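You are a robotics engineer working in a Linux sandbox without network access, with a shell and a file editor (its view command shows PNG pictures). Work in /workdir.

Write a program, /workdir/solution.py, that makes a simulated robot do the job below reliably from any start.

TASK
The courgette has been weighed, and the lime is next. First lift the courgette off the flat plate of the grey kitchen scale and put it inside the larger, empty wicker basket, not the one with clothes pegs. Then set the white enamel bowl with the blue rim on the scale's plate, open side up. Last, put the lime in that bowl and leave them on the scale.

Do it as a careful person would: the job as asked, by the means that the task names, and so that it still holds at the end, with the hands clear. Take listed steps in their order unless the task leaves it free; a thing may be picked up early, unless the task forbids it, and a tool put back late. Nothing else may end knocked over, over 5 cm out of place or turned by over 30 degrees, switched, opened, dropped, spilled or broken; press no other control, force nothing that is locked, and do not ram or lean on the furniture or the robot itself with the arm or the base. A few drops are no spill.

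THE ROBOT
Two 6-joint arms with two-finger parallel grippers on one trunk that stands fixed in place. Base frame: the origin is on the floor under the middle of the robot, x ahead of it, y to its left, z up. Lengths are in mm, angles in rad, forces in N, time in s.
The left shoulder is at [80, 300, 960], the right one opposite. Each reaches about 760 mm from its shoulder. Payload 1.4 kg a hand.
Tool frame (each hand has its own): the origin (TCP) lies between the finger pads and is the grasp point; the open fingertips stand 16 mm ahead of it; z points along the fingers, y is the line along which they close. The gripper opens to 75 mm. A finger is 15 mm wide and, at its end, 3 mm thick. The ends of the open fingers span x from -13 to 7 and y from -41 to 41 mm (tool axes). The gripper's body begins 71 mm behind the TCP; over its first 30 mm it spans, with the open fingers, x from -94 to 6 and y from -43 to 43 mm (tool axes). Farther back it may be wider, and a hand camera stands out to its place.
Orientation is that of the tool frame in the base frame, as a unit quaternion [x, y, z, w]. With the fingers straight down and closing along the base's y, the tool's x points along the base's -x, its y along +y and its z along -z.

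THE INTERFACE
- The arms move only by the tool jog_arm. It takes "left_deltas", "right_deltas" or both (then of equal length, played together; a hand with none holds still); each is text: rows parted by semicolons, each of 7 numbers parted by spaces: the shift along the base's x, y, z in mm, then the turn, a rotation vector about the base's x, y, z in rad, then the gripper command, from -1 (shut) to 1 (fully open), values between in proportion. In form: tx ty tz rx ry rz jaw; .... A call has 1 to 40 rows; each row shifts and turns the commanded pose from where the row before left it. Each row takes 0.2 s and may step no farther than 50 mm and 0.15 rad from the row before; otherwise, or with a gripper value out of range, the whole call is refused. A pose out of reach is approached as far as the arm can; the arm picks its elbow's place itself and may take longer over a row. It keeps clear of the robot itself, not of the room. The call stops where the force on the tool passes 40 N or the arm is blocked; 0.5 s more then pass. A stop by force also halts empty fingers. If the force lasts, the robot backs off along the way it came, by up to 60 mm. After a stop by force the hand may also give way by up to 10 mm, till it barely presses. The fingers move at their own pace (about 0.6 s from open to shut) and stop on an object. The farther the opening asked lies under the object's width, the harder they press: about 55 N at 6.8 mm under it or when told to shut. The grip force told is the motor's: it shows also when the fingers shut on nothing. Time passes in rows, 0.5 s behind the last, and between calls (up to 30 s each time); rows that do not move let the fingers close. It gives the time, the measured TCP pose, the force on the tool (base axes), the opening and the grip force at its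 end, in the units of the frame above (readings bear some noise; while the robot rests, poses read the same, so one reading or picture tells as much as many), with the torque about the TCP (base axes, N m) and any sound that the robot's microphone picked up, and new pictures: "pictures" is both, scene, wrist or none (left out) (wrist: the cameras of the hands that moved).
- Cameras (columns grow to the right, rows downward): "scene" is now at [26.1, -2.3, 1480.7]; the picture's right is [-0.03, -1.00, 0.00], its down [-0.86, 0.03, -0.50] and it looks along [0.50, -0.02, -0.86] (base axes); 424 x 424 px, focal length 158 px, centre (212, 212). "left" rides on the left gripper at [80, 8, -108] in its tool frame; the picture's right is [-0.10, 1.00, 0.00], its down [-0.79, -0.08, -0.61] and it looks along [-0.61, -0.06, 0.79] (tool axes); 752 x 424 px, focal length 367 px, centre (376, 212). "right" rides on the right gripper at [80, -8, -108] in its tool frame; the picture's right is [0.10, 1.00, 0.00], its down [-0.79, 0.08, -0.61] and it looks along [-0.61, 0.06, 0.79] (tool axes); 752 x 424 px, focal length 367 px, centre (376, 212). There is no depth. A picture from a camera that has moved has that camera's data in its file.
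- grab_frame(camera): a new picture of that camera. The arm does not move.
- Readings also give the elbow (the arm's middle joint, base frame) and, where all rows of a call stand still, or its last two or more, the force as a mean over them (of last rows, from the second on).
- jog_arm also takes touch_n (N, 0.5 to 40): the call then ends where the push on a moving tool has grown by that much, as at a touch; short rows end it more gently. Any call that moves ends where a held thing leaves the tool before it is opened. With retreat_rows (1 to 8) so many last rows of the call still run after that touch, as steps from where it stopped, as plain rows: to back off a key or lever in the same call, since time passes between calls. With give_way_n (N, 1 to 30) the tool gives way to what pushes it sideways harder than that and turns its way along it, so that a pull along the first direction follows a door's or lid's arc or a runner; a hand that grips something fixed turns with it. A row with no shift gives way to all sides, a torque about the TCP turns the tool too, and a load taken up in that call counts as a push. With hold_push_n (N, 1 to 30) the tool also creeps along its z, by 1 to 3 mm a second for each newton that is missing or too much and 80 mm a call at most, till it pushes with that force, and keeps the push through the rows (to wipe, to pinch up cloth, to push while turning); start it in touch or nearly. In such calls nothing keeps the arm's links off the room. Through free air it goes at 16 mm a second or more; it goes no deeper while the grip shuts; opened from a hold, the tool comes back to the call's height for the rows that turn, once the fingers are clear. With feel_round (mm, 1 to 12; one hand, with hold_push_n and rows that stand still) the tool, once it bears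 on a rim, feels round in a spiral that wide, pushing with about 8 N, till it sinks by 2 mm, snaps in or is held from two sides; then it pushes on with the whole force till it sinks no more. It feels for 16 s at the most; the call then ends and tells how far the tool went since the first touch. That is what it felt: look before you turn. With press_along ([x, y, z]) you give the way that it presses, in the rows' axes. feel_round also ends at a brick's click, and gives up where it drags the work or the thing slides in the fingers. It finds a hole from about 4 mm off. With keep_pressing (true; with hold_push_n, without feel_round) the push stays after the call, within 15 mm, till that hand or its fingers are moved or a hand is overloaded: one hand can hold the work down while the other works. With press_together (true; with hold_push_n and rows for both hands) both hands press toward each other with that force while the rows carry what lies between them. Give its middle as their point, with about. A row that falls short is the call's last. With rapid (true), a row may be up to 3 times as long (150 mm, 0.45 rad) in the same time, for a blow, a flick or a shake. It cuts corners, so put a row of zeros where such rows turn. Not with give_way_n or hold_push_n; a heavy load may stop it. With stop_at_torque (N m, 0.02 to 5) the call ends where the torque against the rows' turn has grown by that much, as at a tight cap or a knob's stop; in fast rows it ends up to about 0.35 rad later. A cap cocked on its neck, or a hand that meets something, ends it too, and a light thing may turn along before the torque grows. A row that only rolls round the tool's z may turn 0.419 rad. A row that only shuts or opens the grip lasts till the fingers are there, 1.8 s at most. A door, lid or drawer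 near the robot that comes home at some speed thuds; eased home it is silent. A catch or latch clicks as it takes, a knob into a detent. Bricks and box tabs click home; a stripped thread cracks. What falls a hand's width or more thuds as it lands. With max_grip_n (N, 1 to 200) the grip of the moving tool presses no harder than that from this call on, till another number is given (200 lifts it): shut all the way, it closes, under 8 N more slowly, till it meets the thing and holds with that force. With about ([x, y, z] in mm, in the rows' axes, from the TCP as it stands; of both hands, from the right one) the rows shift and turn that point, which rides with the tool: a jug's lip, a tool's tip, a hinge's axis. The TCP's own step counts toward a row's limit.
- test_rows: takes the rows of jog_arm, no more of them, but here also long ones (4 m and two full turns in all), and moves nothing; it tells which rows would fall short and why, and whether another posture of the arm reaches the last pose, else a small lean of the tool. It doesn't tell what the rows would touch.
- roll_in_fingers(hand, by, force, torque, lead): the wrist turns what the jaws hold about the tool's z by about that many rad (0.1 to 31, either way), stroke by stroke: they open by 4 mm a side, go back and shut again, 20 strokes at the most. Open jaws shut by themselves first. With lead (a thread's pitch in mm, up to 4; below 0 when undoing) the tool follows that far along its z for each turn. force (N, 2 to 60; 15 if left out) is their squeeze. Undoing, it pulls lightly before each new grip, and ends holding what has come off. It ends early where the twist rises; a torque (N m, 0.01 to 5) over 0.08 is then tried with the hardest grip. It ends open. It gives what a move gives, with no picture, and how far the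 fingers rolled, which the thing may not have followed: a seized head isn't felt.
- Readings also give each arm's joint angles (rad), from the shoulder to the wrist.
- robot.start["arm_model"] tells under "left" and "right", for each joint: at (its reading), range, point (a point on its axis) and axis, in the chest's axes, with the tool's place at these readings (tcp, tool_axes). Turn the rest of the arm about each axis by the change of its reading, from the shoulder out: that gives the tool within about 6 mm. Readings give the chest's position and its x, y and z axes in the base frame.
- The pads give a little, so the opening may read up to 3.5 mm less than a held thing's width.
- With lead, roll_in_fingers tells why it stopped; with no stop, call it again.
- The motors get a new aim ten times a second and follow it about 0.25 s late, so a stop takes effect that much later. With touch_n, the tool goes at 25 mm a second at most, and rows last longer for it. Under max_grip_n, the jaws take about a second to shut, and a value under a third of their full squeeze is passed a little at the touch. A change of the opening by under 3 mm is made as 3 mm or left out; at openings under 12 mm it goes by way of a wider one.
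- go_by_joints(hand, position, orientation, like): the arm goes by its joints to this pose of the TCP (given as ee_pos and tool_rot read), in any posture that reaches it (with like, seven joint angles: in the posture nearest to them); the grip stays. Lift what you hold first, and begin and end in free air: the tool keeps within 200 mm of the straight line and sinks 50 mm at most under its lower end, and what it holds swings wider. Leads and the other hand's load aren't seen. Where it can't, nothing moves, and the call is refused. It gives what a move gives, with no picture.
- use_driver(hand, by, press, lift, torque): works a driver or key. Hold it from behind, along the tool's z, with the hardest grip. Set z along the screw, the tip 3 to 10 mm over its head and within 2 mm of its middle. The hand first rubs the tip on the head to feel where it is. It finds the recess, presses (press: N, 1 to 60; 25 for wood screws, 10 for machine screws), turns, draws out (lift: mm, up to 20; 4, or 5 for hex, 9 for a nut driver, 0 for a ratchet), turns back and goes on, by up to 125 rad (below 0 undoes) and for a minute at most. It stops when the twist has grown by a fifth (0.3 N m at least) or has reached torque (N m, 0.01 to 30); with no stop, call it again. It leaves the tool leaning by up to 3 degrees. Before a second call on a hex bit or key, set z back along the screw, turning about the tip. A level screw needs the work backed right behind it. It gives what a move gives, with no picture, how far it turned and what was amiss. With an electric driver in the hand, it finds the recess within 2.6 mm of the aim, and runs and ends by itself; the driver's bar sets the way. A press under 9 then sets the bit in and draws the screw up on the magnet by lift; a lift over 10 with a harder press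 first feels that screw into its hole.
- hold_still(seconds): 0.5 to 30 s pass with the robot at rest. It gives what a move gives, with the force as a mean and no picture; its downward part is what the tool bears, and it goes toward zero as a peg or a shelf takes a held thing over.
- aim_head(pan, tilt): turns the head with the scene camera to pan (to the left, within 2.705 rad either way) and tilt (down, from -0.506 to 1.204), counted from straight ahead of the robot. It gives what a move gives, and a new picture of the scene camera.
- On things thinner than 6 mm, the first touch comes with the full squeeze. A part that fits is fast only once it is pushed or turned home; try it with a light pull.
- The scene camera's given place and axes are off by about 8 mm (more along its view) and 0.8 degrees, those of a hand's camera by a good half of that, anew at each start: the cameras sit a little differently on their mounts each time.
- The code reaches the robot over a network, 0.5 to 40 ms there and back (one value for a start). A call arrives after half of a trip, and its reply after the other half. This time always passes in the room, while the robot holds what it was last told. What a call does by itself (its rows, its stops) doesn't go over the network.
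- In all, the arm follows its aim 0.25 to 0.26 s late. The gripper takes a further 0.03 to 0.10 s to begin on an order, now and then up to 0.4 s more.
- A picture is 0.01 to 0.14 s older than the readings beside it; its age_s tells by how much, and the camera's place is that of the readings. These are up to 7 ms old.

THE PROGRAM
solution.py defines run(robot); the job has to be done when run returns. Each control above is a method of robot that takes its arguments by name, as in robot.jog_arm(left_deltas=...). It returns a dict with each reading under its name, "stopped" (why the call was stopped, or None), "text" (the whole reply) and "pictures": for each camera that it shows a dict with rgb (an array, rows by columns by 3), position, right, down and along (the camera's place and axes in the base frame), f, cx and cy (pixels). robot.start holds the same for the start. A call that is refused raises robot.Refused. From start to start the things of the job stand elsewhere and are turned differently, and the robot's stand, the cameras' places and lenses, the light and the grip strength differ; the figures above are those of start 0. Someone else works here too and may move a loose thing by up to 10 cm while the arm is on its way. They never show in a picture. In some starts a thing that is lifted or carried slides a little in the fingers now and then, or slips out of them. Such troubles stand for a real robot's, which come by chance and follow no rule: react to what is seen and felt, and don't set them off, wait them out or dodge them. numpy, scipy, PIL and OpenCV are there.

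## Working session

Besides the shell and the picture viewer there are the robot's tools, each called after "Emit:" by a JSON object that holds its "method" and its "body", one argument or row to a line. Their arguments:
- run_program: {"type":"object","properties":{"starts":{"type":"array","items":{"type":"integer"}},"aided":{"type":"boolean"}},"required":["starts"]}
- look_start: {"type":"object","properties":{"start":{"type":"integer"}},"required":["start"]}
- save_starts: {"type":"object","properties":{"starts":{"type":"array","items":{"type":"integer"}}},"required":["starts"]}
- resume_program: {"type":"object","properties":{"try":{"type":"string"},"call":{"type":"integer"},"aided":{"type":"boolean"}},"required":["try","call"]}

Start 0 reads:
time: 0.0
left_ee_pos: [306.7, 301.7, 885.4]
left_tool_rot: [0.001, 1.0, 0.004, 0.003]
left_contact_force: [-1.2, 0.0, 1.3]
left_wrist_torque: [0.03, -0.03, -0.03]
left_opening: 75.0
left_gripper_force: 0.1
left_joint angles: [-0.002, 0.136, 0.0, 2.063, 0.937, 1.58, -0.003]
left_elbow: [116.1, 300.2, 1222.0]
right_ee_pos: [306.1, -299.4, 884.8]
right_tool_rot: [-0.001, 1.0, 0.003, 0.002]
right_contact_force: [0.7, -0.6, -0.6]
right_wrist_torque: [0.02, 0.0, -0.02]
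right_opening: 75.0
right_gripper_force: 0.2
right_joint angles: [-0.002, 0.138, 0.0, 2.066, 0.935, 1.566, -0.003]
right_elbow: [116.0, -299.9, 1221.9]
chest position: [0.1, 0.1, 960.1]
chest axes: [[1.0, 0.0, 0.0], [0.0, 1.0, 0.0], [0.0, 0.0, 1.0]]
head pan, tilt: [-0.031, 1.044]
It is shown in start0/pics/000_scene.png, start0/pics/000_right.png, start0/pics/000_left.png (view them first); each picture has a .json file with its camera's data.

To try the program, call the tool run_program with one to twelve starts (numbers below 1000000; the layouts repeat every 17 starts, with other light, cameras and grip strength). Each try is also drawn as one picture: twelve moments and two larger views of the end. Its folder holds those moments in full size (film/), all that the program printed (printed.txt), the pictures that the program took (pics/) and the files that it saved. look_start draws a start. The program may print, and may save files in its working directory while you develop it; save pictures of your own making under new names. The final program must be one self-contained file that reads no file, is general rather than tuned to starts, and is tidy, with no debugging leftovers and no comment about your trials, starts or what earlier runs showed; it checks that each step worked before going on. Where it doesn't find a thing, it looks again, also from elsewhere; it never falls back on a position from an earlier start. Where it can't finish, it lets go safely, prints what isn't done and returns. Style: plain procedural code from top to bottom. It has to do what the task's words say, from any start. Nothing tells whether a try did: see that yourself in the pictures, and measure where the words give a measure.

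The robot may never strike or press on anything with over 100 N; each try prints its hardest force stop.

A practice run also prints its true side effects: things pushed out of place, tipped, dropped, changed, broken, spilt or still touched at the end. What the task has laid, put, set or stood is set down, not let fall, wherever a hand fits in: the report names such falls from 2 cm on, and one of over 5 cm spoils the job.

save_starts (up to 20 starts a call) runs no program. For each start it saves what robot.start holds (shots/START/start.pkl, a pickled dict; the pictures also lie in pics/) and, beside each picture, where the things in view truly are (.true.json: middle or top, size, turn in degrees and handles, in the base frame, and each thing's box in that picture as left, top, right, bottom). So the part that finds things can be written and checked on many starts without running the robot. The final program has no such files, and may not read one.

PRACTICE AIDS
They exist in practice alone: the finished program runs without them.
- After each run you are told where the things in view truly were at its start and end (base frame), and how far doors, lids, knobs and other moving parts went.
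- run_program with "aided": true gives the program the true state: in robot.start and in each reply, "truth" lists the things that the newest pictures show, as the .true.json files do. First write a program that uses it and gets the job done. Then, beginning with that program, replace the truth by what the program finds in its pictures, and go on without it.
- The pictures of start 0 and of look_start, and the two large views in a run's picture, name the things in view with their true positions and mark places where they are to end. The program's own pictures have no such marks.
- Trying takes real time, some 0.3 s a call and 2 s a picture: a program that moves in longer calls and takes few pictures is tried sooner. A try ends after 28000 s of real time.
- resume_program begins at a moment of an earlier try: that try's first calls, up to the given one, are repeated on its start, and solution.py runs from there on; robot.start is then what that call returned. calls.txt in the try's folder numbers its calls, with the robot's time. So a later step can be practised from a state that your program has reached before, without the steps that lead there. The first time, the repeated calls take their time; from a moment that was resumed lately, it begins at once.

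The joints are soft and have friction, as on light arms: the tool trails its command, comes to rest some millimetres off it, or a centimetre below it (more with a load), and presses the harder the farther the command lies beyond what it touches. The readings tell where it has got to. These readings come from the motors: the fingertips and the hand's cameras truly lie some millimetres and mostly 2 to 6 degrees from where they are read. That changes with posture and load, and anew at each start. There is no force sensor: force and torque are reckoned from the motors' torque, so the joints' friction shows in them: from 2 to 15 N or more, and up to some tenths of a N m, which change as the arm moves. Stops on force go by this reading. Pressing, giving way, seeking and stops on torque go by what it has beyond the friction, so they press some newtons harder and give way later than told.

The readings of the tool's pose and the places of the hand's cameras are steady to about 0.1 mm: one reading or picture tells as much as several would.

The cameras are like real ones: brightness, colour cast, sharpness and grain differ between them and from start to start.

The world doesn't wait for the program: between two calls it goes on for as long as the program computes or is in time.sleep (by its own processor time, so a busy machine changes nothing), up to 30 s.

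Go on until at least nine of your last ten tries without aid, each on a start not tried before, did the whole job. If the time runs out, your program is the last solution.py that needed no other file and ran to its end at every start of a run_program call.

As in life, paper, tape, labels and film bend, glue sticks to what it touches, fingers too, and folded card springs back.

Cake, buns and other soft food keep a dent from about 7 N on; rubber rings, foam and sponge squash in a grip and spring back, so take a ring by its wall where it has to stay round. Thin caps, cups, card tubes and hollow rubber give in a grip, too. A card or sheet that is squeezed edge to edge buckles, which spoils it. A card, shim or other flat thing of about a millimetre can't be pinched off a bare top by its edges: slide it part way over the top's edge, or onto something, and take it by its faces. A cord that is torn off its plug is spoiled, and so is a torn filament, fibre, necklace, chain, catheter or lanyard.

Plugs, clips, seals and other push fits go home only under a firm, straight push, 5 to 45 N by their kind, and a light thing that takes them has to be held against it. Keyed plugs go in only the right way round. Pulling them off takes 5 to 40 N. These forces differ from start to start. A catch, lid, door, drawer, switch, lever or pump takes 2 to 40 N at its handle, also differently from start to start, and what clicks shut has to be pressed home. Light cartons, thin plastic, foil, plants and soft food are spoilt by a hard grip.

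```bash
cd /workdir; ls -laR . | head -50; cat start0/pics/*.json; nproc; python3 -V; pip list 2>/dev/null
```

```text
.:
total 16
drwxr-xr-x  4 agent agent 4096 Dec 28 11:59 .
drwxr-xr-x 22 root  root  4096 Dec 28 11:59 ..
drwxr-xr-x  2 agent agent 4096 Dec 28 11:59 pics
drwxr-xr-x  3 agent agent 4096 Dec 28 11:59 start0

./pics:
total 8
drwxr-xr-x 2 agent agent 4096 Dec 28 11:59 .
drwxr-xr-x 4 agent agent 4096 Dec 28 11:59 ..

./start0:
total 12
drwxr-xr-x 3 agent agent 4096 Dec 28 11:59 .
drwxr-xr-x 4 agent agent 4096 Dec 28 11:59 ..
drwxr-xr-x 2 agent agent 4096 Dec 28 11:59 pics

./start0/pics:
total 1100
drwxr-xr-x 2 agent agent   4096 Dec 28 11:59 .
drwxr-xr-x 3 agent agent   4096 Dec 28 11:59 ..
-rw-r--r-- 1 agent agent    196 Jan  1  1970 000_left.json
-rw-r--r-- 1 agent agent 360698 Jan  1  1970 000_left.png
-rw-r--r-- 1 agent agent    193 Jan  1  1970 000_right.json
-rw-r--r-- 1 agent agent 435370 Jan  1  1970 000_right.png
-rw-r--r-- 1 agent agent    194 Jan  1  1970 000_scene.json
-rw-r--r-- 1 agent agent 299221 Jan  1  1970 000_scene.png
{"position": [226.8, 308.7, 993.4], "right": [0.0971, 0.9952, 0.0081], "down": [0.7836, -0.0815, 0.6159], "along": [0.6136, -0.0535, -0.7878], "f": 366.8, "cx": 376.0, "cy": 212.0, "age_s": 0.023}{"position": [225.8, -308.1, 992.9], "right": [-0.1014, 0.9948, 0.0046], "down": [0.784, 0.077, 0.616], "along": [0.6125, 0.0661, -0.7878], "f": 366.8, "cx": 376.0, "cy": 212.0, "age_s": 0.046}{"position": [26.1, -2.3, 1480.7], "right": [-0.0312, -0.9995, 0.0], "down": [-0.8642, 0.027, -0.5024], "along": [0.5021, -0.0157, -0.8646], "f": 158.5, "cx": 212.0, "cy": 212.0, "age_s": 0.044}2
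Python 3.13.15
```

View /workdir/start0/pics/000_scene.png

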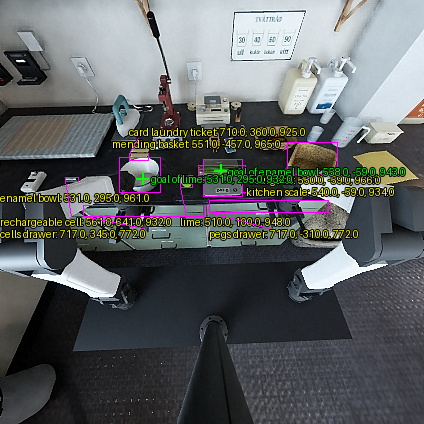

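View /workdir/start0/pics/000_right.png

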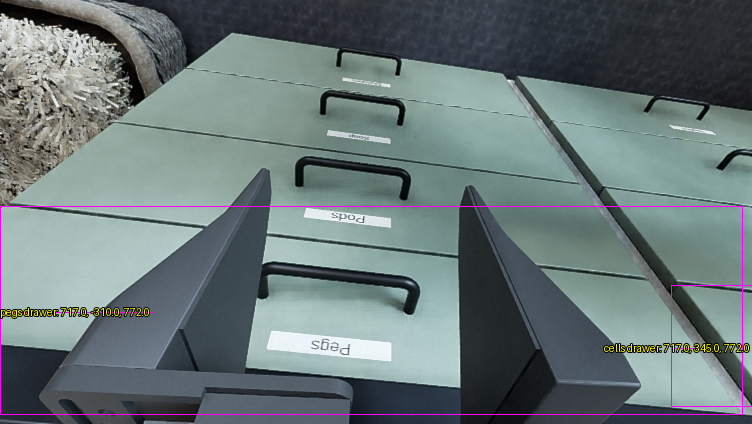

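View /workdir/start0/pics/000_left.png

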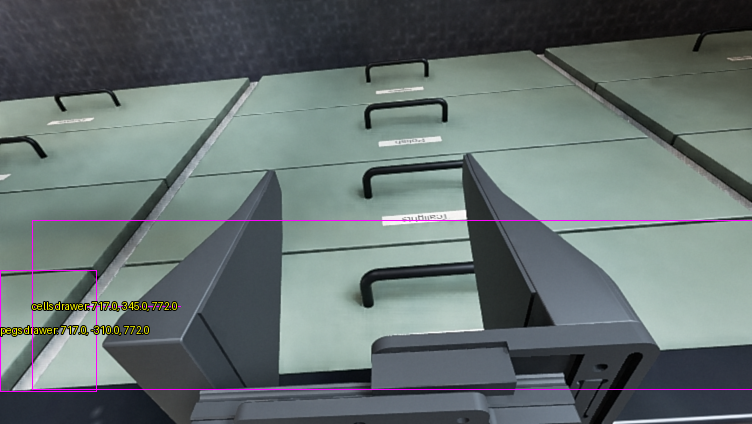

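Emit:
{"method": "save_starts", "body": {
  "starts": [0,1,2,3,4,5,6,7,8,9,10,11,12,13,14,15,16]
}}

```text
shots/0: start.pkl, pics/000_scene.true.json, pics/000_right.true.json, pics/000_left.true.json
shots/1: start.pkl, pics/000_scene.true.json, pics/000_right.true.json, pics/000_left.true.json
shots/2: start.pkl, pics/000_scene.true.json, pics/000_right.true.json, pics/000_left.true.json
shots/3: start.pkl, pics/000_scene.true.json, pics/000_right.true.json, pics/000_left.true.json
shots/4: start.pkl, pics/000_scene.true.json, pics/000_right.true.json, pics/000_left.true.json
shots/5: start.pkl, pics/000_scene.true.json, pics/000_right.true.json, pics/000_left.true.json
shots/6: start.pkl, pics/000_scene.true.json, pics/000_right.true.json, pics/000_left.true.json
shots/7: start.pkl, pics/000_scene.true.json, pics/000_right.true.json, pics/000_left.true.json
shots/8: start.pkl, pics/000_scene.true.json, pics/000_right.true.json, pics/000_left.true.json
shots/9: start.pkl, pics/000_scene.true.json, pics/000_right.true.json, pics/000_left.true.json
shots/10: start.pkl, pics/000_scene.true.json, pics/000_right.true.json, pics/000_left.true.json
shots/11: start.pkl, pics/000_scene.true.json, pics/000_right.true.json, pics/000_left.true.json
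shots/12: start.pkl, pics/000_scene.true.json, pics/000_right.true.json, pics/000_left.true.json
shots/13: start.pkl, pics/000_scene.true.json, pics/000_right.true.json, pics/000_left.true.json
shots/14: start.pkl, pics/000_scene.true.json, pics/000_right.true.json, pics/000_left.true.json
shots/15: start.pkl, pics/000_scene.true.json, pics/000_right.true.json, pics/000_left.true.json
shots/16: start.pkl, pics/000_scene.true.json, pics/000_right.true.json, pics/000_left.true.json
```

Emit:
{"method": "look_start", "body": {
  "start": 1
}}

```text
time: 0.0
left_ee_pos: [306.6, 300.4, 885.0]
left_tool_rot: [-0.001, 1.0, -0.002, 0.002]
left_contact_force: [-0.1, 0.5, -0.3]
left_wrist_torque: [0.0, 0.01, -0.01]
left_opening: 75.1
left_gripper_force: 0.0
left_joint angles: [-0.003, 0.138, 0.0, 2.063, 0.935, 1.567, -0.003]
left_elbow: [116.1, 300.1, 1222.1]
right_ee_pos: [397.6, -301.0, 884.7]
right_tool_rot: [-0.003, 1.0, -0.003, 0.002]
right_contact_force: [-0.1, 0.0, 0.4]
right_wrist_torque: [-0.02, -0.01, 0.05]
right_opening: 75.1
right_gripper_force: 0.1
right_joint angles: [0.0, 0.466, 0.0, 1.628, 1.044, 1.576, -0.005]
right_elbow: [198.9, -300.2, 1196.0]
chest position: [0.0, 0.1, 959.9]
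chest axes: [[1.0, 0.0, 0.0], [0.0, 1.0, 0.0], [0.0, 0.0, 1.0]]
head pan, tilt: [0.052, 0.812]
pictures: runs/002_start1/pics/000_scene.png, runs/002_start1/pics/000_right.png, runs/002_start1/pics/000_left.png
```

```bash
cd /workdir; ls shots/0 shots/0/pics; cat shots/0/pics/000_scene.true.json; python3 -c "
import pickle
d=pickle.load(open('shots/0/start.pkl','rb'))
for k,v in d.items():
    if k=='pictures':
        for c,p in v.items(): print(c,{a:(b if a!='rgb' else b.shape) for a,b in p.items()})
    else: print(k,':',v)
"; python3 -c "
import numpy, scipy, cv2, PIL; print(numpy.__version__, scipy.__version__, cv2.__version__, PIL.__version__)
try:
    import matplotlib; print('mpl')
except Exception as e: print(e)
"; free -g
```

```text
shots/0:
pics
start.pkl

shots/0/pics:
000_left.json
000_left.png
000_left.true.json
000_right.json
000_right.png
000_right.true.json
000_scene.json
000_scene.png
000_scene.true.json
{"time_s": 0.0, "things": [{"name": "courgette", "centre": [550.0, -59.0, 966.0], "size": [209.0, 47.0, 46.0], "yaw": -90.0, "tilt": 0, "foot_top_z": [943.0, 989.0], "box": [198, 165, 245, 177]}, {"name": "mending basket", "centre": [551.0, -457.0, 965.0], "size": [240.0, 180.0, 80.0], "yaw": -32.0, "tilt": 0, "foot_top_z": [925.0, 1005.0], "box": [287, 142, 337, 174]}, {"name": "enamel bowl", "centre": [531.0, 295.0, 961.0], "size": [170.0, 162.0, 71.0], "yaw": -26.0, "tilt": 0, "foot_top_z": [925.0, 996.0], "box": [119, 157, 160, 192]}, {"name": "kitchen scale pan", "top": [558.0, -59.0, 943.0], "size": [146.0, 140.0], "yaw": -90.0}, {"name": "lime", "centre": [510.0, 100.0, 948.0], "size": [59.0, 48.0, 46.0], "yaw": 39.0, "tilt": 0, "foot_top_z": [925.0, 971.0], "box": [180, 175, 192, 187]}, {"name": "kitchen scale", "centre": [540.0, -59.0, 934.0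], "size": [170.0, 220.0, 18.0], "yaw": -90.0, "tilt": 0, "foot_top_z": [925.0, 943.0], "box": [203, 159, 242, 196]}, {"name": "card laundry ticket", "centre": [710.0, 360.0, 925.0], "size": [90.0, 52.0, 1.0], "yaw": -90.0, "tilt": 0, "foot_top_z": [925.0, 926.0], "box": [129, 153, 148, 160]}, {"name": "pegs drawer", "centre": [717.0, -310.0, 772.0], "handles": [[439.0, -310.0, 801.0]], "moves": "slides", "axis": [-1.0, 0.0, 0.0], "now": 0.2, "shut_open": [0.0, 460.0], "box": [209, 200, 328, 212]}, {"name": "rechargeable cell", "centre": [561.0, 641.0, 932.0], "size": [51.0, 14.0, 14.0], "yaw": -89.0, "tilt": 15, "foot_top_z": [923.0, 940.0], "box": [65, 177, 78, 181]}, {"name": "cells drawer", "centre": [717.0, 345.0, 772.0], "handles": [[439.0, 345.0, 801.0]], "moves": "slides", "axis": [-1.0, 0.0, 0.0], "now": 0.0, "shut_open": [0.0, 460.0], "box": [83, 205, 204, 216]}]}stopped : None
text : time: 0.0
left_ee_pos: [306.7, 301.7, 885.4]
left_tool_rot: [0.001, 1.0, 0.004, 0.003]
left_contact_force: [-1.2, 0.0, 1.3]
left_wrist_torque: [0.03, -0.03, -0.03]
left_opening: 75.0
left_gripper_force: 0.1
left_joint angles: [-0.002, 0.136, 0.0, 2.063, 0.937, 1.58, -0.003]
left_elbow: [116.1, 300.2, 1222.0]
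right_ee_pos: [306.1, -299.4, 884.8]
right_tool_rot: [-0.001, 1.0, 0.003, 0.002]
right_contact_force: [0.7, -0.6, -0.6]
right_wrist_torque: [0.02, 0.0, -0.02]
right_opening: 75.0
right_gripper_force: 0.2
right_joint angles: [-0.002, 0.138, 0.0, 2.066, 0.935, 1.566, -0.003]
right_elbow: [116.0, -299.9, 1221.9]
chest position: [0.1, 0.1, 960.1]
chest axes: [[1.0, 0.0, 0.0], [0.0, 1.0, 0.0], [0.0, 0.0, 1.0]]
head pan, tilt: [-0.031, 1.044]
time : 0.0
left_ee_pos : [306.7, 301.7, 885.4]
left_tool_rot : [0.001, 1.0, 0.004, 0.003]
left_contact_force : [-1.2, 0.0, 1.3]
left_wrist_torque : [0.03, -0.03, -0.03]
left_opening : 75.0
left_gripper_force : 0.1
left_joint angles : [-0.002, 0.136, 0.0, 2.063, 0.937, 1.58, -0.003]
left_elbow : [116.1, 300.2, 1222.0]
right_ee_pos : [306.1, -299.4, 884.8]
right_tool_rot : [-0.001, 1.0, 0.003, 0.002]
right_contact_force : [0.7, -0.6, -0.6]
right_wrist_torque : [0.02, 0.0, -0.02]
right_opening : 75.0
right_gripper_force : 0.2
right_joint angles : [-0.002, 0.138, 0.0, 2.066, 0.935, 1.566, -0.003]
right_elbow : [116.0, -299.9, 1221.9]
chest position : [0.1, 0.1, 960.1]
chest axes : [[1.0, 0.0, 0.0], [0.0, 1.0, 0.0], [0.0, 0.0, 1.0]]
head pan, tilt : [-0.031, 1.044]
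scene {'position': array([  26.1,   -2.3, 1480.7]), 'right': array([-0.0312, -0.9995,  0.    ]), 'down': array([-0.8642,  0.027 , -0.5024]), 'along': array([ 0.5021, -0.0157, -0.8646]), 'f': 158.5, 'cx': 212.0, 'cy': 212.0, 'age_s': 0.044, 'rgb': (424, 424, 3)}
right {'position': array([ 225.8, -308.1,  992.9]), 'right': array([-0.1014,  0.9948,  0.0046]), 'down': array([0.784, 0.077, 0.616]), 'along': array([ 0.6125,  0.0661, -0.7878]), 'f': 366.8, 'cx': 376.0, 'cy': 212.0, 'age_s': 0.046, 'rgb': (424, 752, 3)}
left {'position': array([226.8, 308.7, 993.4]), 'right': array([0.0971, 0.9952, 0.0081]), 'down': array([ 0.7836, -0.0815,  0.6159]), 'along': array([ 0.6136, -0.0535, -0.7878]), 'f': 366.8, 'cx': 376.0, 'cy': 212.0, 'age_s': 0.023, 'rgb': (424, 752, 3)}
arm_model : {'left': {'at': [-0.00105, 0.13666, 0.0, 2.0628, 0.93689, 1.579, -0.00314], 'range': [[-2.58309, 3.01942], [-1.53589, 2.05949], [0.0, 0.0], [0.03491, 3.05433], [-1.53589, 1.53589], [0.03491, 3.10669], [-2.05949, 2.05949]], 'point': [[60.0, 300.0, -40.9], [80.0, 300.0, 0.0], [80.0, 300.0, 0.0], [116.0, 300.0, 261.5], [349.4, 300.3, 166.0], [389.3, 300.4, 92.2], [350.0, 300.6, 56.7]], 'axis': [[0.0, 0.0, -1.0], [-0.0011, 1.0, 0.0], [0.0, 0.0, 0.0], [-0.0011, 1.0, 0.0], [-0.0011, 1.0, 0.0], [1.0, 0.0011, 0.0052], [-0.0052, -0.0083, 1.0]], 'slides': [False, False, False, False, False, False, False], 'tcp': [306.6, 301.8, -74.5], 'tool_axes': [[-1.0, 0.0021, -0.0052], [0.002, 1.0, 0.0083], [0.0052, 0.0083, -1.0]]}, 'right': {'at': [-0.00157, 0.13718, 0.0, 2.06595, 0.9348, 1.56504, -0.00332], 'range': [[-2.58309, 3.01942], [-1.53589, 2.05949], [0.0, 0.0], [0.03491, 3.05433], [-1.53589, 1.53589], [0.03491, 3.10669], [-2.05949, 2.05949]], 'point': [[60.0, -300.0, -40.9], [80.0, -300.0, 0.0], [80.0, -300.0, 0.0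], [116.1, -300.1, 261.5], [349.2, -300.4, 165.1], [389.0, -300.5, 91.3], [349.6, -300.3, 55.8]], 'axis': [[0.0, 0.0, 1.0], [0.0016, 1.0, 0.0], [0.0, 0.0, 0.0], [0.0016, 1.0, 0.0], [0.0016, 1.0, 0.0], [-1.0, 0.0016, -0.0037], [0.0037, 0.0057, -1.0]], 'slides': [False, False, False, False, False, False, False], 'tcp': [306.1, -299.6, -75.3], 'tool_axes': [[-1.0, -0.0018, -0.0037], [-0.0018, 1.0, 0.0057], [0.0037, 0.0057, -1.0]]}}
2.3.5 1.16.1 4.12.0 12.3.0
No module named 'matplotlib'
               total        used        free      shared  buff/cache   available
Mem:               3           0           3           0           0           3
Swap:              0           0           0
```

View /workdir/runs/002_start1/pics/000_scene.png

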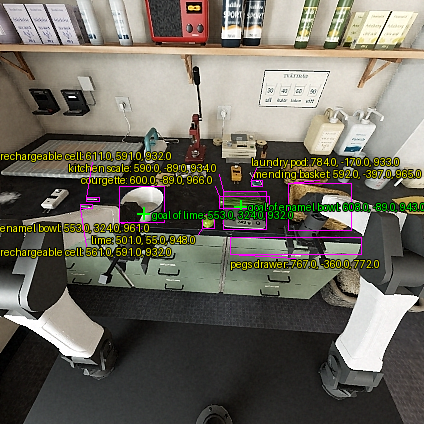

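```bash
cd /workdir; cat > tab.py <<'E'
import json,pickle,numpy as np,cv2
for s in range(17):
    t=json.load(open(f'shots/{s}/pics/000_scene.true.json'))['things']
    d=pickle.load(open(f'shots/{s}/start.pkl','rb'))
    print('---',s,d['left_ee_pos'],d['right_ee_pos'],d['head pan, tilt'],d['chest position'],d['pictures']['scene']['f'],d['pictures']['left']['f'])
    for x in t:
        print('   ',x['name'],x.get('centre',x.get('top')),x.get('size'),x.get('yaw'),x.get('tilt'),x.get('foot_top_z'))
ims=[]
for s in range(17):
    d=pickle.load(open(f'shots/{s}/start.pkl','rb'))
    im=d['pictures']['scene']['rgb'][:,:,::-1].copy()
    cv2.putText(im,str(s),(5,415),0,1,(0,255,255),2)
    ims.append(im)
ims.append(ims[0]*0)
cv2.imwrite('pics/all_a.png',np.vstack([np.hstack(ims[i*3:i*3+3]) for i in range(3)]))
cv2.imwrite('pics/all_b.png',np.vstack([np.hstack(ims[9+i*3:9+i*3+3]) for i in range(3)]))
E
python3 tab.py
```

```text
--- 0 [306.7, 301.7, 885.4] [306.1, -299.4, 884.8] [-0.031, 1.044] [0.1, 0.1, 960.1] 158.5 366.8
    courgette [550.0, -59.0, 966.0] [209.0, 47.0, 46.0] -90.0 0 [943.0, 989.0]
    mending basket [551.0, -457.0, 965.0] [240.0, 180.0, 80.0] -32.0 0 [925.0, 1005.0]
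    enamel bowl [531.0, 295.0, 961.0] [170.0, 162.0, 71.0] -26.0 0 [925.0, 996.0]
    kitchen scale pan [558.0, -59.0, 943.0] [146.0, 140.0] -90.0 None None
    lime [510.0, 100.0, 948.0] [59.0, 48.0, 46.0] 39.0 0 [925.0, 971.0]
    kitchen scale [540.0, -59.0, 934.0] [170.0, 220.0, 18.0] -90.0 0 [925.0, 943.0]
    card laundry ticket [710.0, 360.0, 925.0] [90.0, 52.0, 1.0] -90.0 0 [925.0, 926.0]
    pegs drawer [717.0, -310.0, 772.0] None None None None
    rechargeable cell [561.0, 641.0, 932.0] [51.0, 14.0, 14.0] -89.0 15 [923.0, 940.0]
    cells drawer [717.0, 345.0, 772.0] None None None None
--- 1 [306.6, 300.4, 885.0] [397.6, -301.0, 884.7] [0.052, 0.812] [0.0, 0.1, 959.9] 180.4 366.8
    courgette [600.0, -89.0, 966.0] [209.0, 47.0, 46.0] -90.0 0 [943.0, 989.0]
    mending basket [592.0, -397.0, 965.0] [240.0, 180.0, 80.0] -103.0 0 [925.0, 1005.0]
    enamel bowl [553.0, 324.0, 961.0] [170.0, 162.0, 71.0] 16.0 0 [925.0, 996.0]
    kitchen scale pan [608.0, -89.0, 943.0] [146.0, 140.0] -90.0 None None
    lime [501.0, 55.0, 948.0] [59.0, 48.0, 46.0] 5.0 0 [925.0, 971.0]
    kitchen scale [590.0, -89.0, 934.0] [170.0, 220.0, 18.0] -90.0 0 [925.0, 943.0]
    rechargeable cell [561.0, 591.0, 932.0] [51.0, 14.0, 14.0] -96.0 15 [923.0, 940.0]
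    pegs drawer [767.0, -360.0, 772.0] None None None None
    laundry pod [784.0, -170.0, 933.0] [44.0, 38.0, 17.0] -76.0 0 [925.0, 942.0]
    rechargeable cell [611.0, 591.0, 932.0] [51.0, 14.0, 14.0] -89.0 15 [923.0, 940.0]
--- 2 [397.9, 297.1, 885.5] [307.2, -299.5, 884.5] [-0.054, 0.571] [-0.1, 0.0, 960.1] 176.9 366.8
    courgette [650.0, 43.0, 966.0] [209.0, 47.0, 46.0] -90.0 0 [943.0, 989.0]
    mending basket [635.0, -298.0, 965.0] [240.0, 180.0, 80.0] 30.0 0 [925.0, 1005.0]
    enamel bowl [676.0, 450.0, 961.0] [170.0, 162.0, 71.0] 3.0 0 [925.0, 996.0]
    kitchen scale pan [658.0, 43.0, 943.0] [146.0, 140.0] -90.0 None None
    lime [546.0, 179.0, 948.0] [59.0, 48.0, 46.0] -113.0 0 [925.0, 971.0]
    kitchen scale [640.0, 43.0, 934.0] [170.0, 220.0, 18.0] -90.0 0 [925.0, 943.0]
    rechargeable cell [611.0, 641.0, 932.0] [51.0, 14.0, 14.0] -96.0 15 [923.0, 940.0]
    card laundry ticket [810.0, 360.0, 925.0] [90.0, 52.0, 1.0] -90.0 0 [925.0, 926.0]
    rechargeable cell [661.0, 641.0, 932.0] [51.0, 14.0, 14.0] -89.0 15 [923.0, 940.0]
    cells drawer [817.0, 345.0, 772.0] None None None None
--- 3 [307.2, 300.3, 885.7] [307.8, -302.5, 885.0] [-0.072, 0.951] [-0.1, -0.0, 960.1] 175.3 366.8
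    courgette [550.0, -95.0, 966.0] [209.0, 47.0, 46.0] -90.0 0 [943.0, 989.0]
    mending basket [545.0, -411.0, 965.0] [240.0, 180.0, 80.0] 160.0 0 [925.0, 1005.0]
    enamel bowl [494.0, 330.0, 961.0] [170.0, 162.0, 71.0] 106.0 0 [925.0, 996.0]
    kitchen scale pan [558.0, -95.0, 943.0] [146.0, 140.0] -90.0 None None
    lime [608.0, 78.0, 948.0] [59.0, 48.0, 46.0] 118.0 0 [925.0, 971.0]
    kitchen scale [540.0, -95.0, 934.0] [170.0, 220.0, 18.0] -90.0 0 [925.0, 943.0]
    card laundry ticket [710.0, 310.0, 925.0] [90.0, 52.0, 1.0] -90.0 0 [925.0, 926.0]
    cells drawer [717.0, 295.0, 772.0] None None None None
    pegs drawer [717.0, -360.0, 772.0] None None None None
    laundry pod [734.0, -170.0, 933.0] [44.0, 38.0, 17.0] -76.0 0 [925.0, 942.0]
--- 4 [399.0, 300.0, 885.2] [305.4, -299.8, 884.5] [-0.096, 0.735] [0.1, 0.1, 960.0] 219.1 366.8
    courgette [600.0, -34.0, 966.0] [209.0, 47.0, 46.0] -90.0 0 [943.0, 989.0]
    mending basket [558.0, -346.0, 965.0] [240.0, 180.0, 80.0] 79.0 0 [925.0, 1005.0]
    enamel bowl [614.0, 368.0, 961.0] [170.0, 162.0, 71.0] 152.0 0 [925.0, 996.0]
    kitchen scale pan [608.0, -34.0, 943.0] [146.0, 140.0] -90.0 None None
    lime [612.0, 117.0, 948.0] [59.0, 48.0, 46.0] 160.0 0 [925.0, 971.0]
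    card laundry ticket [760.0, 260.0, 925.0] [90.0, 52.0, 1.0] -90.0 0 [925.0, 926.0]
    kitchen scale [590.0, -34.0, 934.0] [170.0, 220.0, 18.0] -90.0 0 [925.0, 943.0]
    cells drawer [767.0, 245.0, 772.0] None None None None
    card laundry ticket [820.0, 260.0, 925.0] [90.0, 52.0, 1.0] -95.0 0 [925.0, 926.0]
    leak alarm [583.0, 700.0, 938.0] [52.0, 134.0, 26.0] -90.0 0 [925.0, 951.0]
--- 5 [308.6, 300.0, 885.2] [306.9, -300.4, 884.4] [-0.026, 0.867] [0.0, 0.1, 959.9] 175.1 366.8
    courgette [585.0, 0.0, 966.0] [209.0, 47.0, 46.0] -90.0 0 [943.0, 989.0]
    mending basket [549.0, -360.0, 965.0] [240.0, 180.0, 80.0] 12.0 0 [925.0, 1005.0]
    enamel bowl [500.0, 366.0, 961.0] [170.0, 162.0, 71.0] -11.0 0 [925.0, 996.0]
    kitchen scale pan [593.0, 0.0, 943.0] [146.0, 140.0] -90.0 None None
    lime [550.0, 176.0, 948.0] [59.0, 48.0, 46.0] 0.0 0 [925.0, 971.0]
    kitchen scale [575.0, 0.0, 934.0] [170.0, 220.0, 18.0] -90.0 0 [925.0, 943.0]
    card laundry ticket [710.0, 360.0, 925.0] [90.0, 52.0, 1.0] -90.0 0 [925.0, 926.0]
    pegs drawer [717.0, -310.0, 772.0] None None None None
    cells drawer [717.0, 345.0, 772.0] None None None None
    rechargeable cell [561.0, 641.0, 932.0] [51.0, 14.0, 14.0] -89.0 15 [923.0, 940.0]
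--- 6 [397.3, 299.0, 885.5] [398.0, -298.2, 884.8] [-0.044, 0.642] [0.1, -0.2, 960.0] 173.7 366.8
    courgette [600.0, -124.0, 966.0] [209.0, 47.0, 46.0] -90.0 0 [943.0, 989.0]
    mending basket [590.0, -459.0, 965.0] [240.0, 180.0, 80.0] -135.0 0 [925.0, 1005.0]
    enamel bowl [565.0, 230.0, 961.0] [170.0, 162.0, 71.0] 130.0 0 [925.0, 996.0]
    kitchen scale pan [608.0, -124.0, 943.0] [146.0, 140.0] -90.0 None None
    lime [501.0, 13.0, 948.0] [59.0, 48.0, 46.0] 177.0 0 [925.0, 971.0]
    kitchen scale [590.0, -124.0, 934.0] [170.0, 220.0, 18.0] -90.0 0 [925.0, 943.0]
    card laundry ticket [760.0, 310.0, 925.0] [90.0, 52.0, 1.0] -90.0 0 [925.0, 926.0]
    cells drawer [767.0, 295.0, 772.0] None None None None
    pegs drawer [767.0, -360.0, 772.0] None None None None
    laundry pod [784.0, -170.0, 933.0] [44.0, 38.0, 17.0] -76.0 0 [925.0, 942.0]
    card laundry ticket [820.0, 310.0, 925.0] [90.0, 52.0, 1.0] -95.0 0 [925.0, 926.0]
--- 7 [306.7, 299.8, 885.4] [307.1, -298.5, 884.6] [-0.035, 0.66] [0.0, -0.2, 960.0] 188.7 366.8
    courgette [550.0, -123.0, 966.0] [209.0, 47.0, 46.0] -90.0 0 [943.0, 989.0]
    mending basket [546.0, -450.0, 965.0] [240.0, 180.0, 80.0] -62.0 0 [925.0, 1005.0]
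    enamel bowl [567.0, 308.0, 961.0] [170.0, 162.0, 71.0] -79.0 0 [925.0, 996.0]
    kitchen scale pan [558.0, -123.0, 943.0] [146.0, 140.0] -90.0 None None
    lime [499.0, 135.0, 948.0] [59.0, 48.0, 46.0] 146.0 0 [925.0, 971.0]
    kitchen scale [540.0, -123.0, 934.0] [170.0, 220.0, 18.0] -90.0 0 [925.0, 943.0]
    rechargeable cell [561.0, 591.0, 932.0] [51.0, 14.0, 14.0] -89.0 15 [923.0, 940.0]
    cells drawer [717.0, 295.0, 772.0] None None None None
    pegs drawer [717.0, -360.0, 772.0] None None None None
    laundry pod [734.0, -170.0, 933.0] [44.0, 38.0, 17.0] -76.0 0 [925.0, 942.0]
--- 8 [309.1, 300.4, 885.7] [290.4, -376.7, 883.7] [0.044, 0.916] [-0.1, -0.0, 960.1] 174.2 366.8
    courgette [550.0, 72.0, 966.0] [209.0, 47.0, 46.0] -90.0 0 [943.0, 989.0]
    mending basket [525.0, -294.0, 965.0] [240.0, 180.0, 80.0] -163.0 0 [925.0, 1005.0]
    enamel bowl [496.0, 468.0, 961.0] [170.0, 162.0, 71.0] -8.0 0 [925.0, 996.0]
    kitchen scale pan [558.0, 72.0, 943.0] [146.0, 140.0] -90.0 None None
    lime [500.0, 247.0, 948.0] [59.0, 48.0, 46.0] 17.0 0 [925.0, 971.0]
    kitchen scale [540.0, 72.0, 934.0] [170.0, 220.0, 18.0] -90.0 0 [925.0, 943.0]
    card laundry ticket [710.0, 360.0, 925.0] [90.0, 52.0, 1.0] -90.0 0 [925.0, 926.0]
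    cells drawer [717.0, 345.0, 772.0] None None None None
    rechargeable cell [561.0, 641.0, 932.0] [51.0, 14.0, 14.0] -89.0 15 [923.0, 940.0]
    pegs drawer [717.0, -310.0, 772.0] None None None None
--- 9 [306.3, 298.0, 885.2] [306.9, -300.4, 884.4] [-0.12, 0.675] [0.2, -0.1, 960.0] 178.3 366.8
    courgette [550.0, -120.0, 966.0] [209.0, 47.0, 46.0] -90.0 0 [943.0, 989.0]
    mending basket [534.0, -430.0, 965.0] [240.0, 180.0, 80.0] -21.0 0 [925.0, 1005.0]
    enamel bowl [512.0, 291.0, 961.0] [170.0, 162.0, 71.0] 173.0 0 [925.0, 996.0]
    kitchen scale pan [558.0, -120.0, 943.0] [146.0, 140.0] -90.0 None None
    lime [555.0, 88.0, 948.0] [59.0, 48.0, 46.0] 136.0 0 [925.0, 971.0]
    kitchen scale [540.0, -120.0, 934.0] [170.0, 220.0, 18.0] -90.0 0 [925.0, 943.0]
    rechargeable cell [561.0, 591.0, 932.0] [51.0, 14.0, 14.0] -89.0 15 [923.0, 940.0]
    card laundry ticket [710.0, 310.0, 925.0] [90.0, 52.0, 1.0] -90.0 0 [925.0, 926.0]
    cells drawer [717.0, 295.0, 772.0] None None None None
    pegs drawer [717.0, -360.0, 772.0] None None None None
    laundry pod [734.0, -170.0, 933.0] [44.0, 38.0, 17.0] -76.0 0 [925.0, 942.0]
--- 10 [397.8, 302.7, 888.9] [401.3, -302.5, 888.6] [0.079, 0.817] [-0.1, 0.0, 959.8] 163.5 366.8
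    courgette [600.0, 2.0, 966.0] [209.0, 47.0, 46.0] -90.0 0 [943.0, 989.0]
    mending basket [612.0, -251.0, 965.0] [240.0, 180.0, 80.0] -96.0 0 [925.0, 1005.0]
    enamel bowl [588.0, 349.0, 961.0] [170.0, 162.0, 71.0] -48.0 0 [925.0, 996.0]
    kitchen scale pan [608.0, 2.0, 943.0] [146.0, 140.0] -90.0 None None
    lime [557.0, 171.0, 948.0] [59.0, 48.0, 46.0] 82.0 0 [925.0, 971.0]
    kitchen scale [590.0, 2.0, 934.0] [170.0, 220.0, 18.0] -90.0 0 [925.0, 943.0]
    card laundry ticket [760.0, 310.0, 925.0] [90.0, 52.0, 1.0] -90.0 0 [925.0, 926.0]
    cells drawer [767.0, 295.0, 772.0] None None None None
    pegs drawer [767.0, -360.0, 772.0] None None None None
    card laundry ticket [820.0, 310.0, 925.0] [90.0, 52.0, 1.0] -95.0 0 [925.0, 926.0]
--- 11 [305.5, 302.3, 884.8] [306.4, -298.0, 884.3] [0.058, 0.857] [0.2, -0.0, 960.1] 175.8 366.8
    courgette [575.0, 0.0, 966.0] [209.0, 47.0, 46.0] -90.0 0 [943.0, 989.0]
    mending basket [546.0, -280.0, 965.0] [240.0, 180.0, 80.0] 50.0 0 [925.0, 1005.0]
    enamel bowl [515.0, 384.0, 961.0] [170.0, 162.0, 71.0] 149.0 0 [925.0, 996.0]
    kitchen scale pan [583.0, 0.0, 943.0] [146.0, 140.0] -90.0 None None
    lime [547.0, 167.0, 948.0] [59.0, 48.0, 46.0] -140.0 0 [925.0, 971.0]
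    kitchen scale [565.0, 0.0, 934.0] [170.0, 220.0, 18.0] -90.0 0 [925.0, 943.0]
    card laundry ticket [710.0, 360.0, 925.0] [90.0, 52.0, 1.0] -90.0 0 [925.0, 926.0]
    pegs drawer [717.0, -310.0, 772.0] None None None None
    rechargeable cell [561.0, 641.0, 932.0] [51.0, 14.0, 14.0] -89.0 15 [923.0, 940.0]
    cells drawer [717.0, 345.0, 772.0] None None None None
--- 12 [292.4, 378.3, 885.2] [299.2, -244.0, 884.6] [0.061, 1.105] [-0.1, 0.2, 960.1] 169.6 366.8
    courgette [500.0, -21.0, 966.0] [209.0, 47.0, 46.0] -90.0 0 [943.0, 989.0]
    mending basket [506.0, -352.0, 965.0] [240.0, 180.0, 80.0] -19.0 0 [925.0, 1005.0]
    enamel bowl [504.0, 432.0, 961.0] [170.0, 162.0, 71.0] 26.0 0 [925.0, 996.0]
    kitchen scale pan [508.0, -21.0, 943.0] [146.0, 140.0] -90.0 None None
    lime [414.0, 169.0, 948.0] [59.0, 48.0, 46.0] 179.0 0 [925.0, 971.0]
    kitchen scale [490.0, -21.0, 934.0] [170.0, 220.0, 18.0] -90.0 0 [925.0, 943.0]
    card laundry ticket [660.0, 310.0, 925.0] [90.0, 52.0, 1.0] -90.0 0 [925.0, 926.0]
    laundry pod [684.0, -170.0, 933.0] [44.0, 38.0, 17.0] -76.0 0 [925.0, 942.0]
    cells drawer [667.0, 295.0, 772.0] None None None None
    pegs drawer [667.0, -360.0, 772.0] None None None None
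    leak alarm [483.0, 750.0, 938.0] [52.0, 134.0, 26.0] -90.0 0 [925.0, 951.0]
    card laundry ticket [720.0, 310.0, 925.0] [90.0, 52.0, 1.0] -95.0 0 [925.0, 926.0]
--- 13 [396.6, 300.2, 885.2] [306.4, -299.8, 884.6] [-0.049, 0.822] [0.0, 0.1, 960.2] 164.9 366.8
    courgette [600.0, 21.0, 966.0] [209.0, 47.0, 46.0] -90.0 0 [943.0, 989.0]
    mending basket [584.0, -340.0, 965.0] [240.0, 180.0, 80.0] -54.0 0 [925.0, 1005.0]
    enamel bowl [600.0, 353.0, 961.0] [170.0, 162.0, 71.0] -87.0 0 [925.0, 996.0]
    kitchen scale pan [608.0, 21.0, 943.0] [146.0, 140.0] -90.0 None None
    lime [574.0, 178.0, 948.0] [59.0, 48.0, 46.0] -51.0 0 [925.0, 971.0]
    kitchen scale [590.0, 21.0, 934.0] [170.0, 220.0, 18.0] -90.0 0 [925.0, 943.0]
    card laundry ticket [760.0, 310.0, 925.0] [90.0, 52.0, 1.0] -90.0 0 [925.0, 926.0]
    cells drawer [767.0, 295.0, 772.0] None None None None
    card laundry ticket [820.0, 310.0, 925.0] [90.0, 52.0, 1.0] -95.0 0 [925.0, 926.0]
--- 14 [305.9, 300.3, 885.1] [306.8, -300.4, 884.3] [-0.028, 0.681] [0.0, 0.1, 960.0] 196.0 366.8
    courgette [600.0, -95.0, 966.0] [209.0, 47.0, 46.0] -90.0 0 [943.0, 989.0]
    mending basket [566.0, -341.0, 965.0] [240.0, 180.0, 80.0] -7.0 0 [925.0, 1005.0]
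    enamel bowl [562.0, 330.0, 961.0] [170.0, 162.0, 71.0] -168.0 0 [925.0, 996.0]
    kitchen scale pan [608.0, -95.0, 943.0] [146.0, 140.0] -90.0 None None
    lime [638.0, 85.0, 948.0] [59.0, 48.0, 46.0] 24.0 0 [925.0, 971.0]
    kitchen scale [590.0, -95.0, 934.0] [170.0, 220.0, 18.0] -90.0 0 [925.0, 943.0]
    rechargeable cell [561.0, 591.0, 932.0] [51.0, 14.0, 14.0] -96.0 15 [923.0, 940.0]
    rechargeable cell [611.0, 591.0, 932.0] [51.0, 14.0, 14.0] -89.0 15 [923.0, 940.0]
--- 15 [312.7, 299.6, 1033.0] [239.9, -465.4, 1034.7] [0.012, 0.904] [0.0, -0.0, 960.1] 189.2 366.8
    courgette [500.0, -22.0, 966.0] [209.0, 47.0, 46.0] -90.0 0 [943.0, 989.0]
    mending basket [494.0, -342.0, 965.0] [240.0, 180.0, 80.0] -155.0 0 [925.0, 1005.0]
    enamel bowl [507.0, 420.0, 961.0] [170.0, 162.0, 71.0] 60.0 0 [925.0, 996.0]
    kitchen scale pan [508.0, -22.0, 943.0] [146.0, 140.0] -90.0 None None
    lime [465.0, 156.0, 948.0] [59.0, 48.0, 46.0] 62.0 0 [925.0, 971.0]
    card laundry ticket [660.0, 410.0, 925.0] [90.0, 52.0, 1.0] -90.0 0 [925.0, 926.0]
    kitchen scale [490.0, -22.0, 934.0] [170.0, 220.0, 18.0] -90.0 0 [925.0, 943.0]
    kitchen scale tare button [404.0, -77.0, 944.0] None None None None
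    card laundry ticket [720.0, 410.0, 925.0] [90.0, 52.0, 1.0] -95.0 0 [925.0, 926.0]
--- 16 [396.3, 302.4, 885.7] [397.8, -300.8, 884.5] [-0.012, 0.799] [0.0, -0.1, 960.0] 165.7 366.8
    courgette [600.0, 19.0, 966.0] [209.0, 47.0, 46.0] -90.0 0 [943.0, 989.0]
    mending basket [613.0, -306.0, 965.0] [240.0, 180.0, 80.0] 104.0 0 [925.0, 1005.0]
    enamel bowl [597.0, 398.0, 961.0] [170.0, 162.0, 71.0] 40.0 0 [925.0, 996.0]
    kitchen scale pan [608.0, 19.0, 943.0] [146.0, 140.0] -90.0 None None
    lime [569.0, 199.0, 948.0] [59.0, 48.0, 46.0] -1.0 0 [925.0, 971.0]
    kitchen scale [590.0, 19.0, 934.0] [170.0, 220.0, 18.0] -90.0 0 [925.0, 943.0]
    card laundry ticket [760.0, 310.0, 925.0] [90.0, 52.0, 1.0] -90.0 0 [925.0, 926.0]
    cells drawer [767.0, 295.0, 772.0] None None None None
    pegs drawer [767.0, -360.0, 772.0] None None None None
    laundry pod [784.0, -170.0, 933.0] [44.0, 38.0, 17.0] -76.0 0 [925.0, 942.0]
    card laundry ticket [820.0, 310.0, 925.0] [90.0, 52.0, 1.0] -95.0 0 [925.0, 926.0]
```

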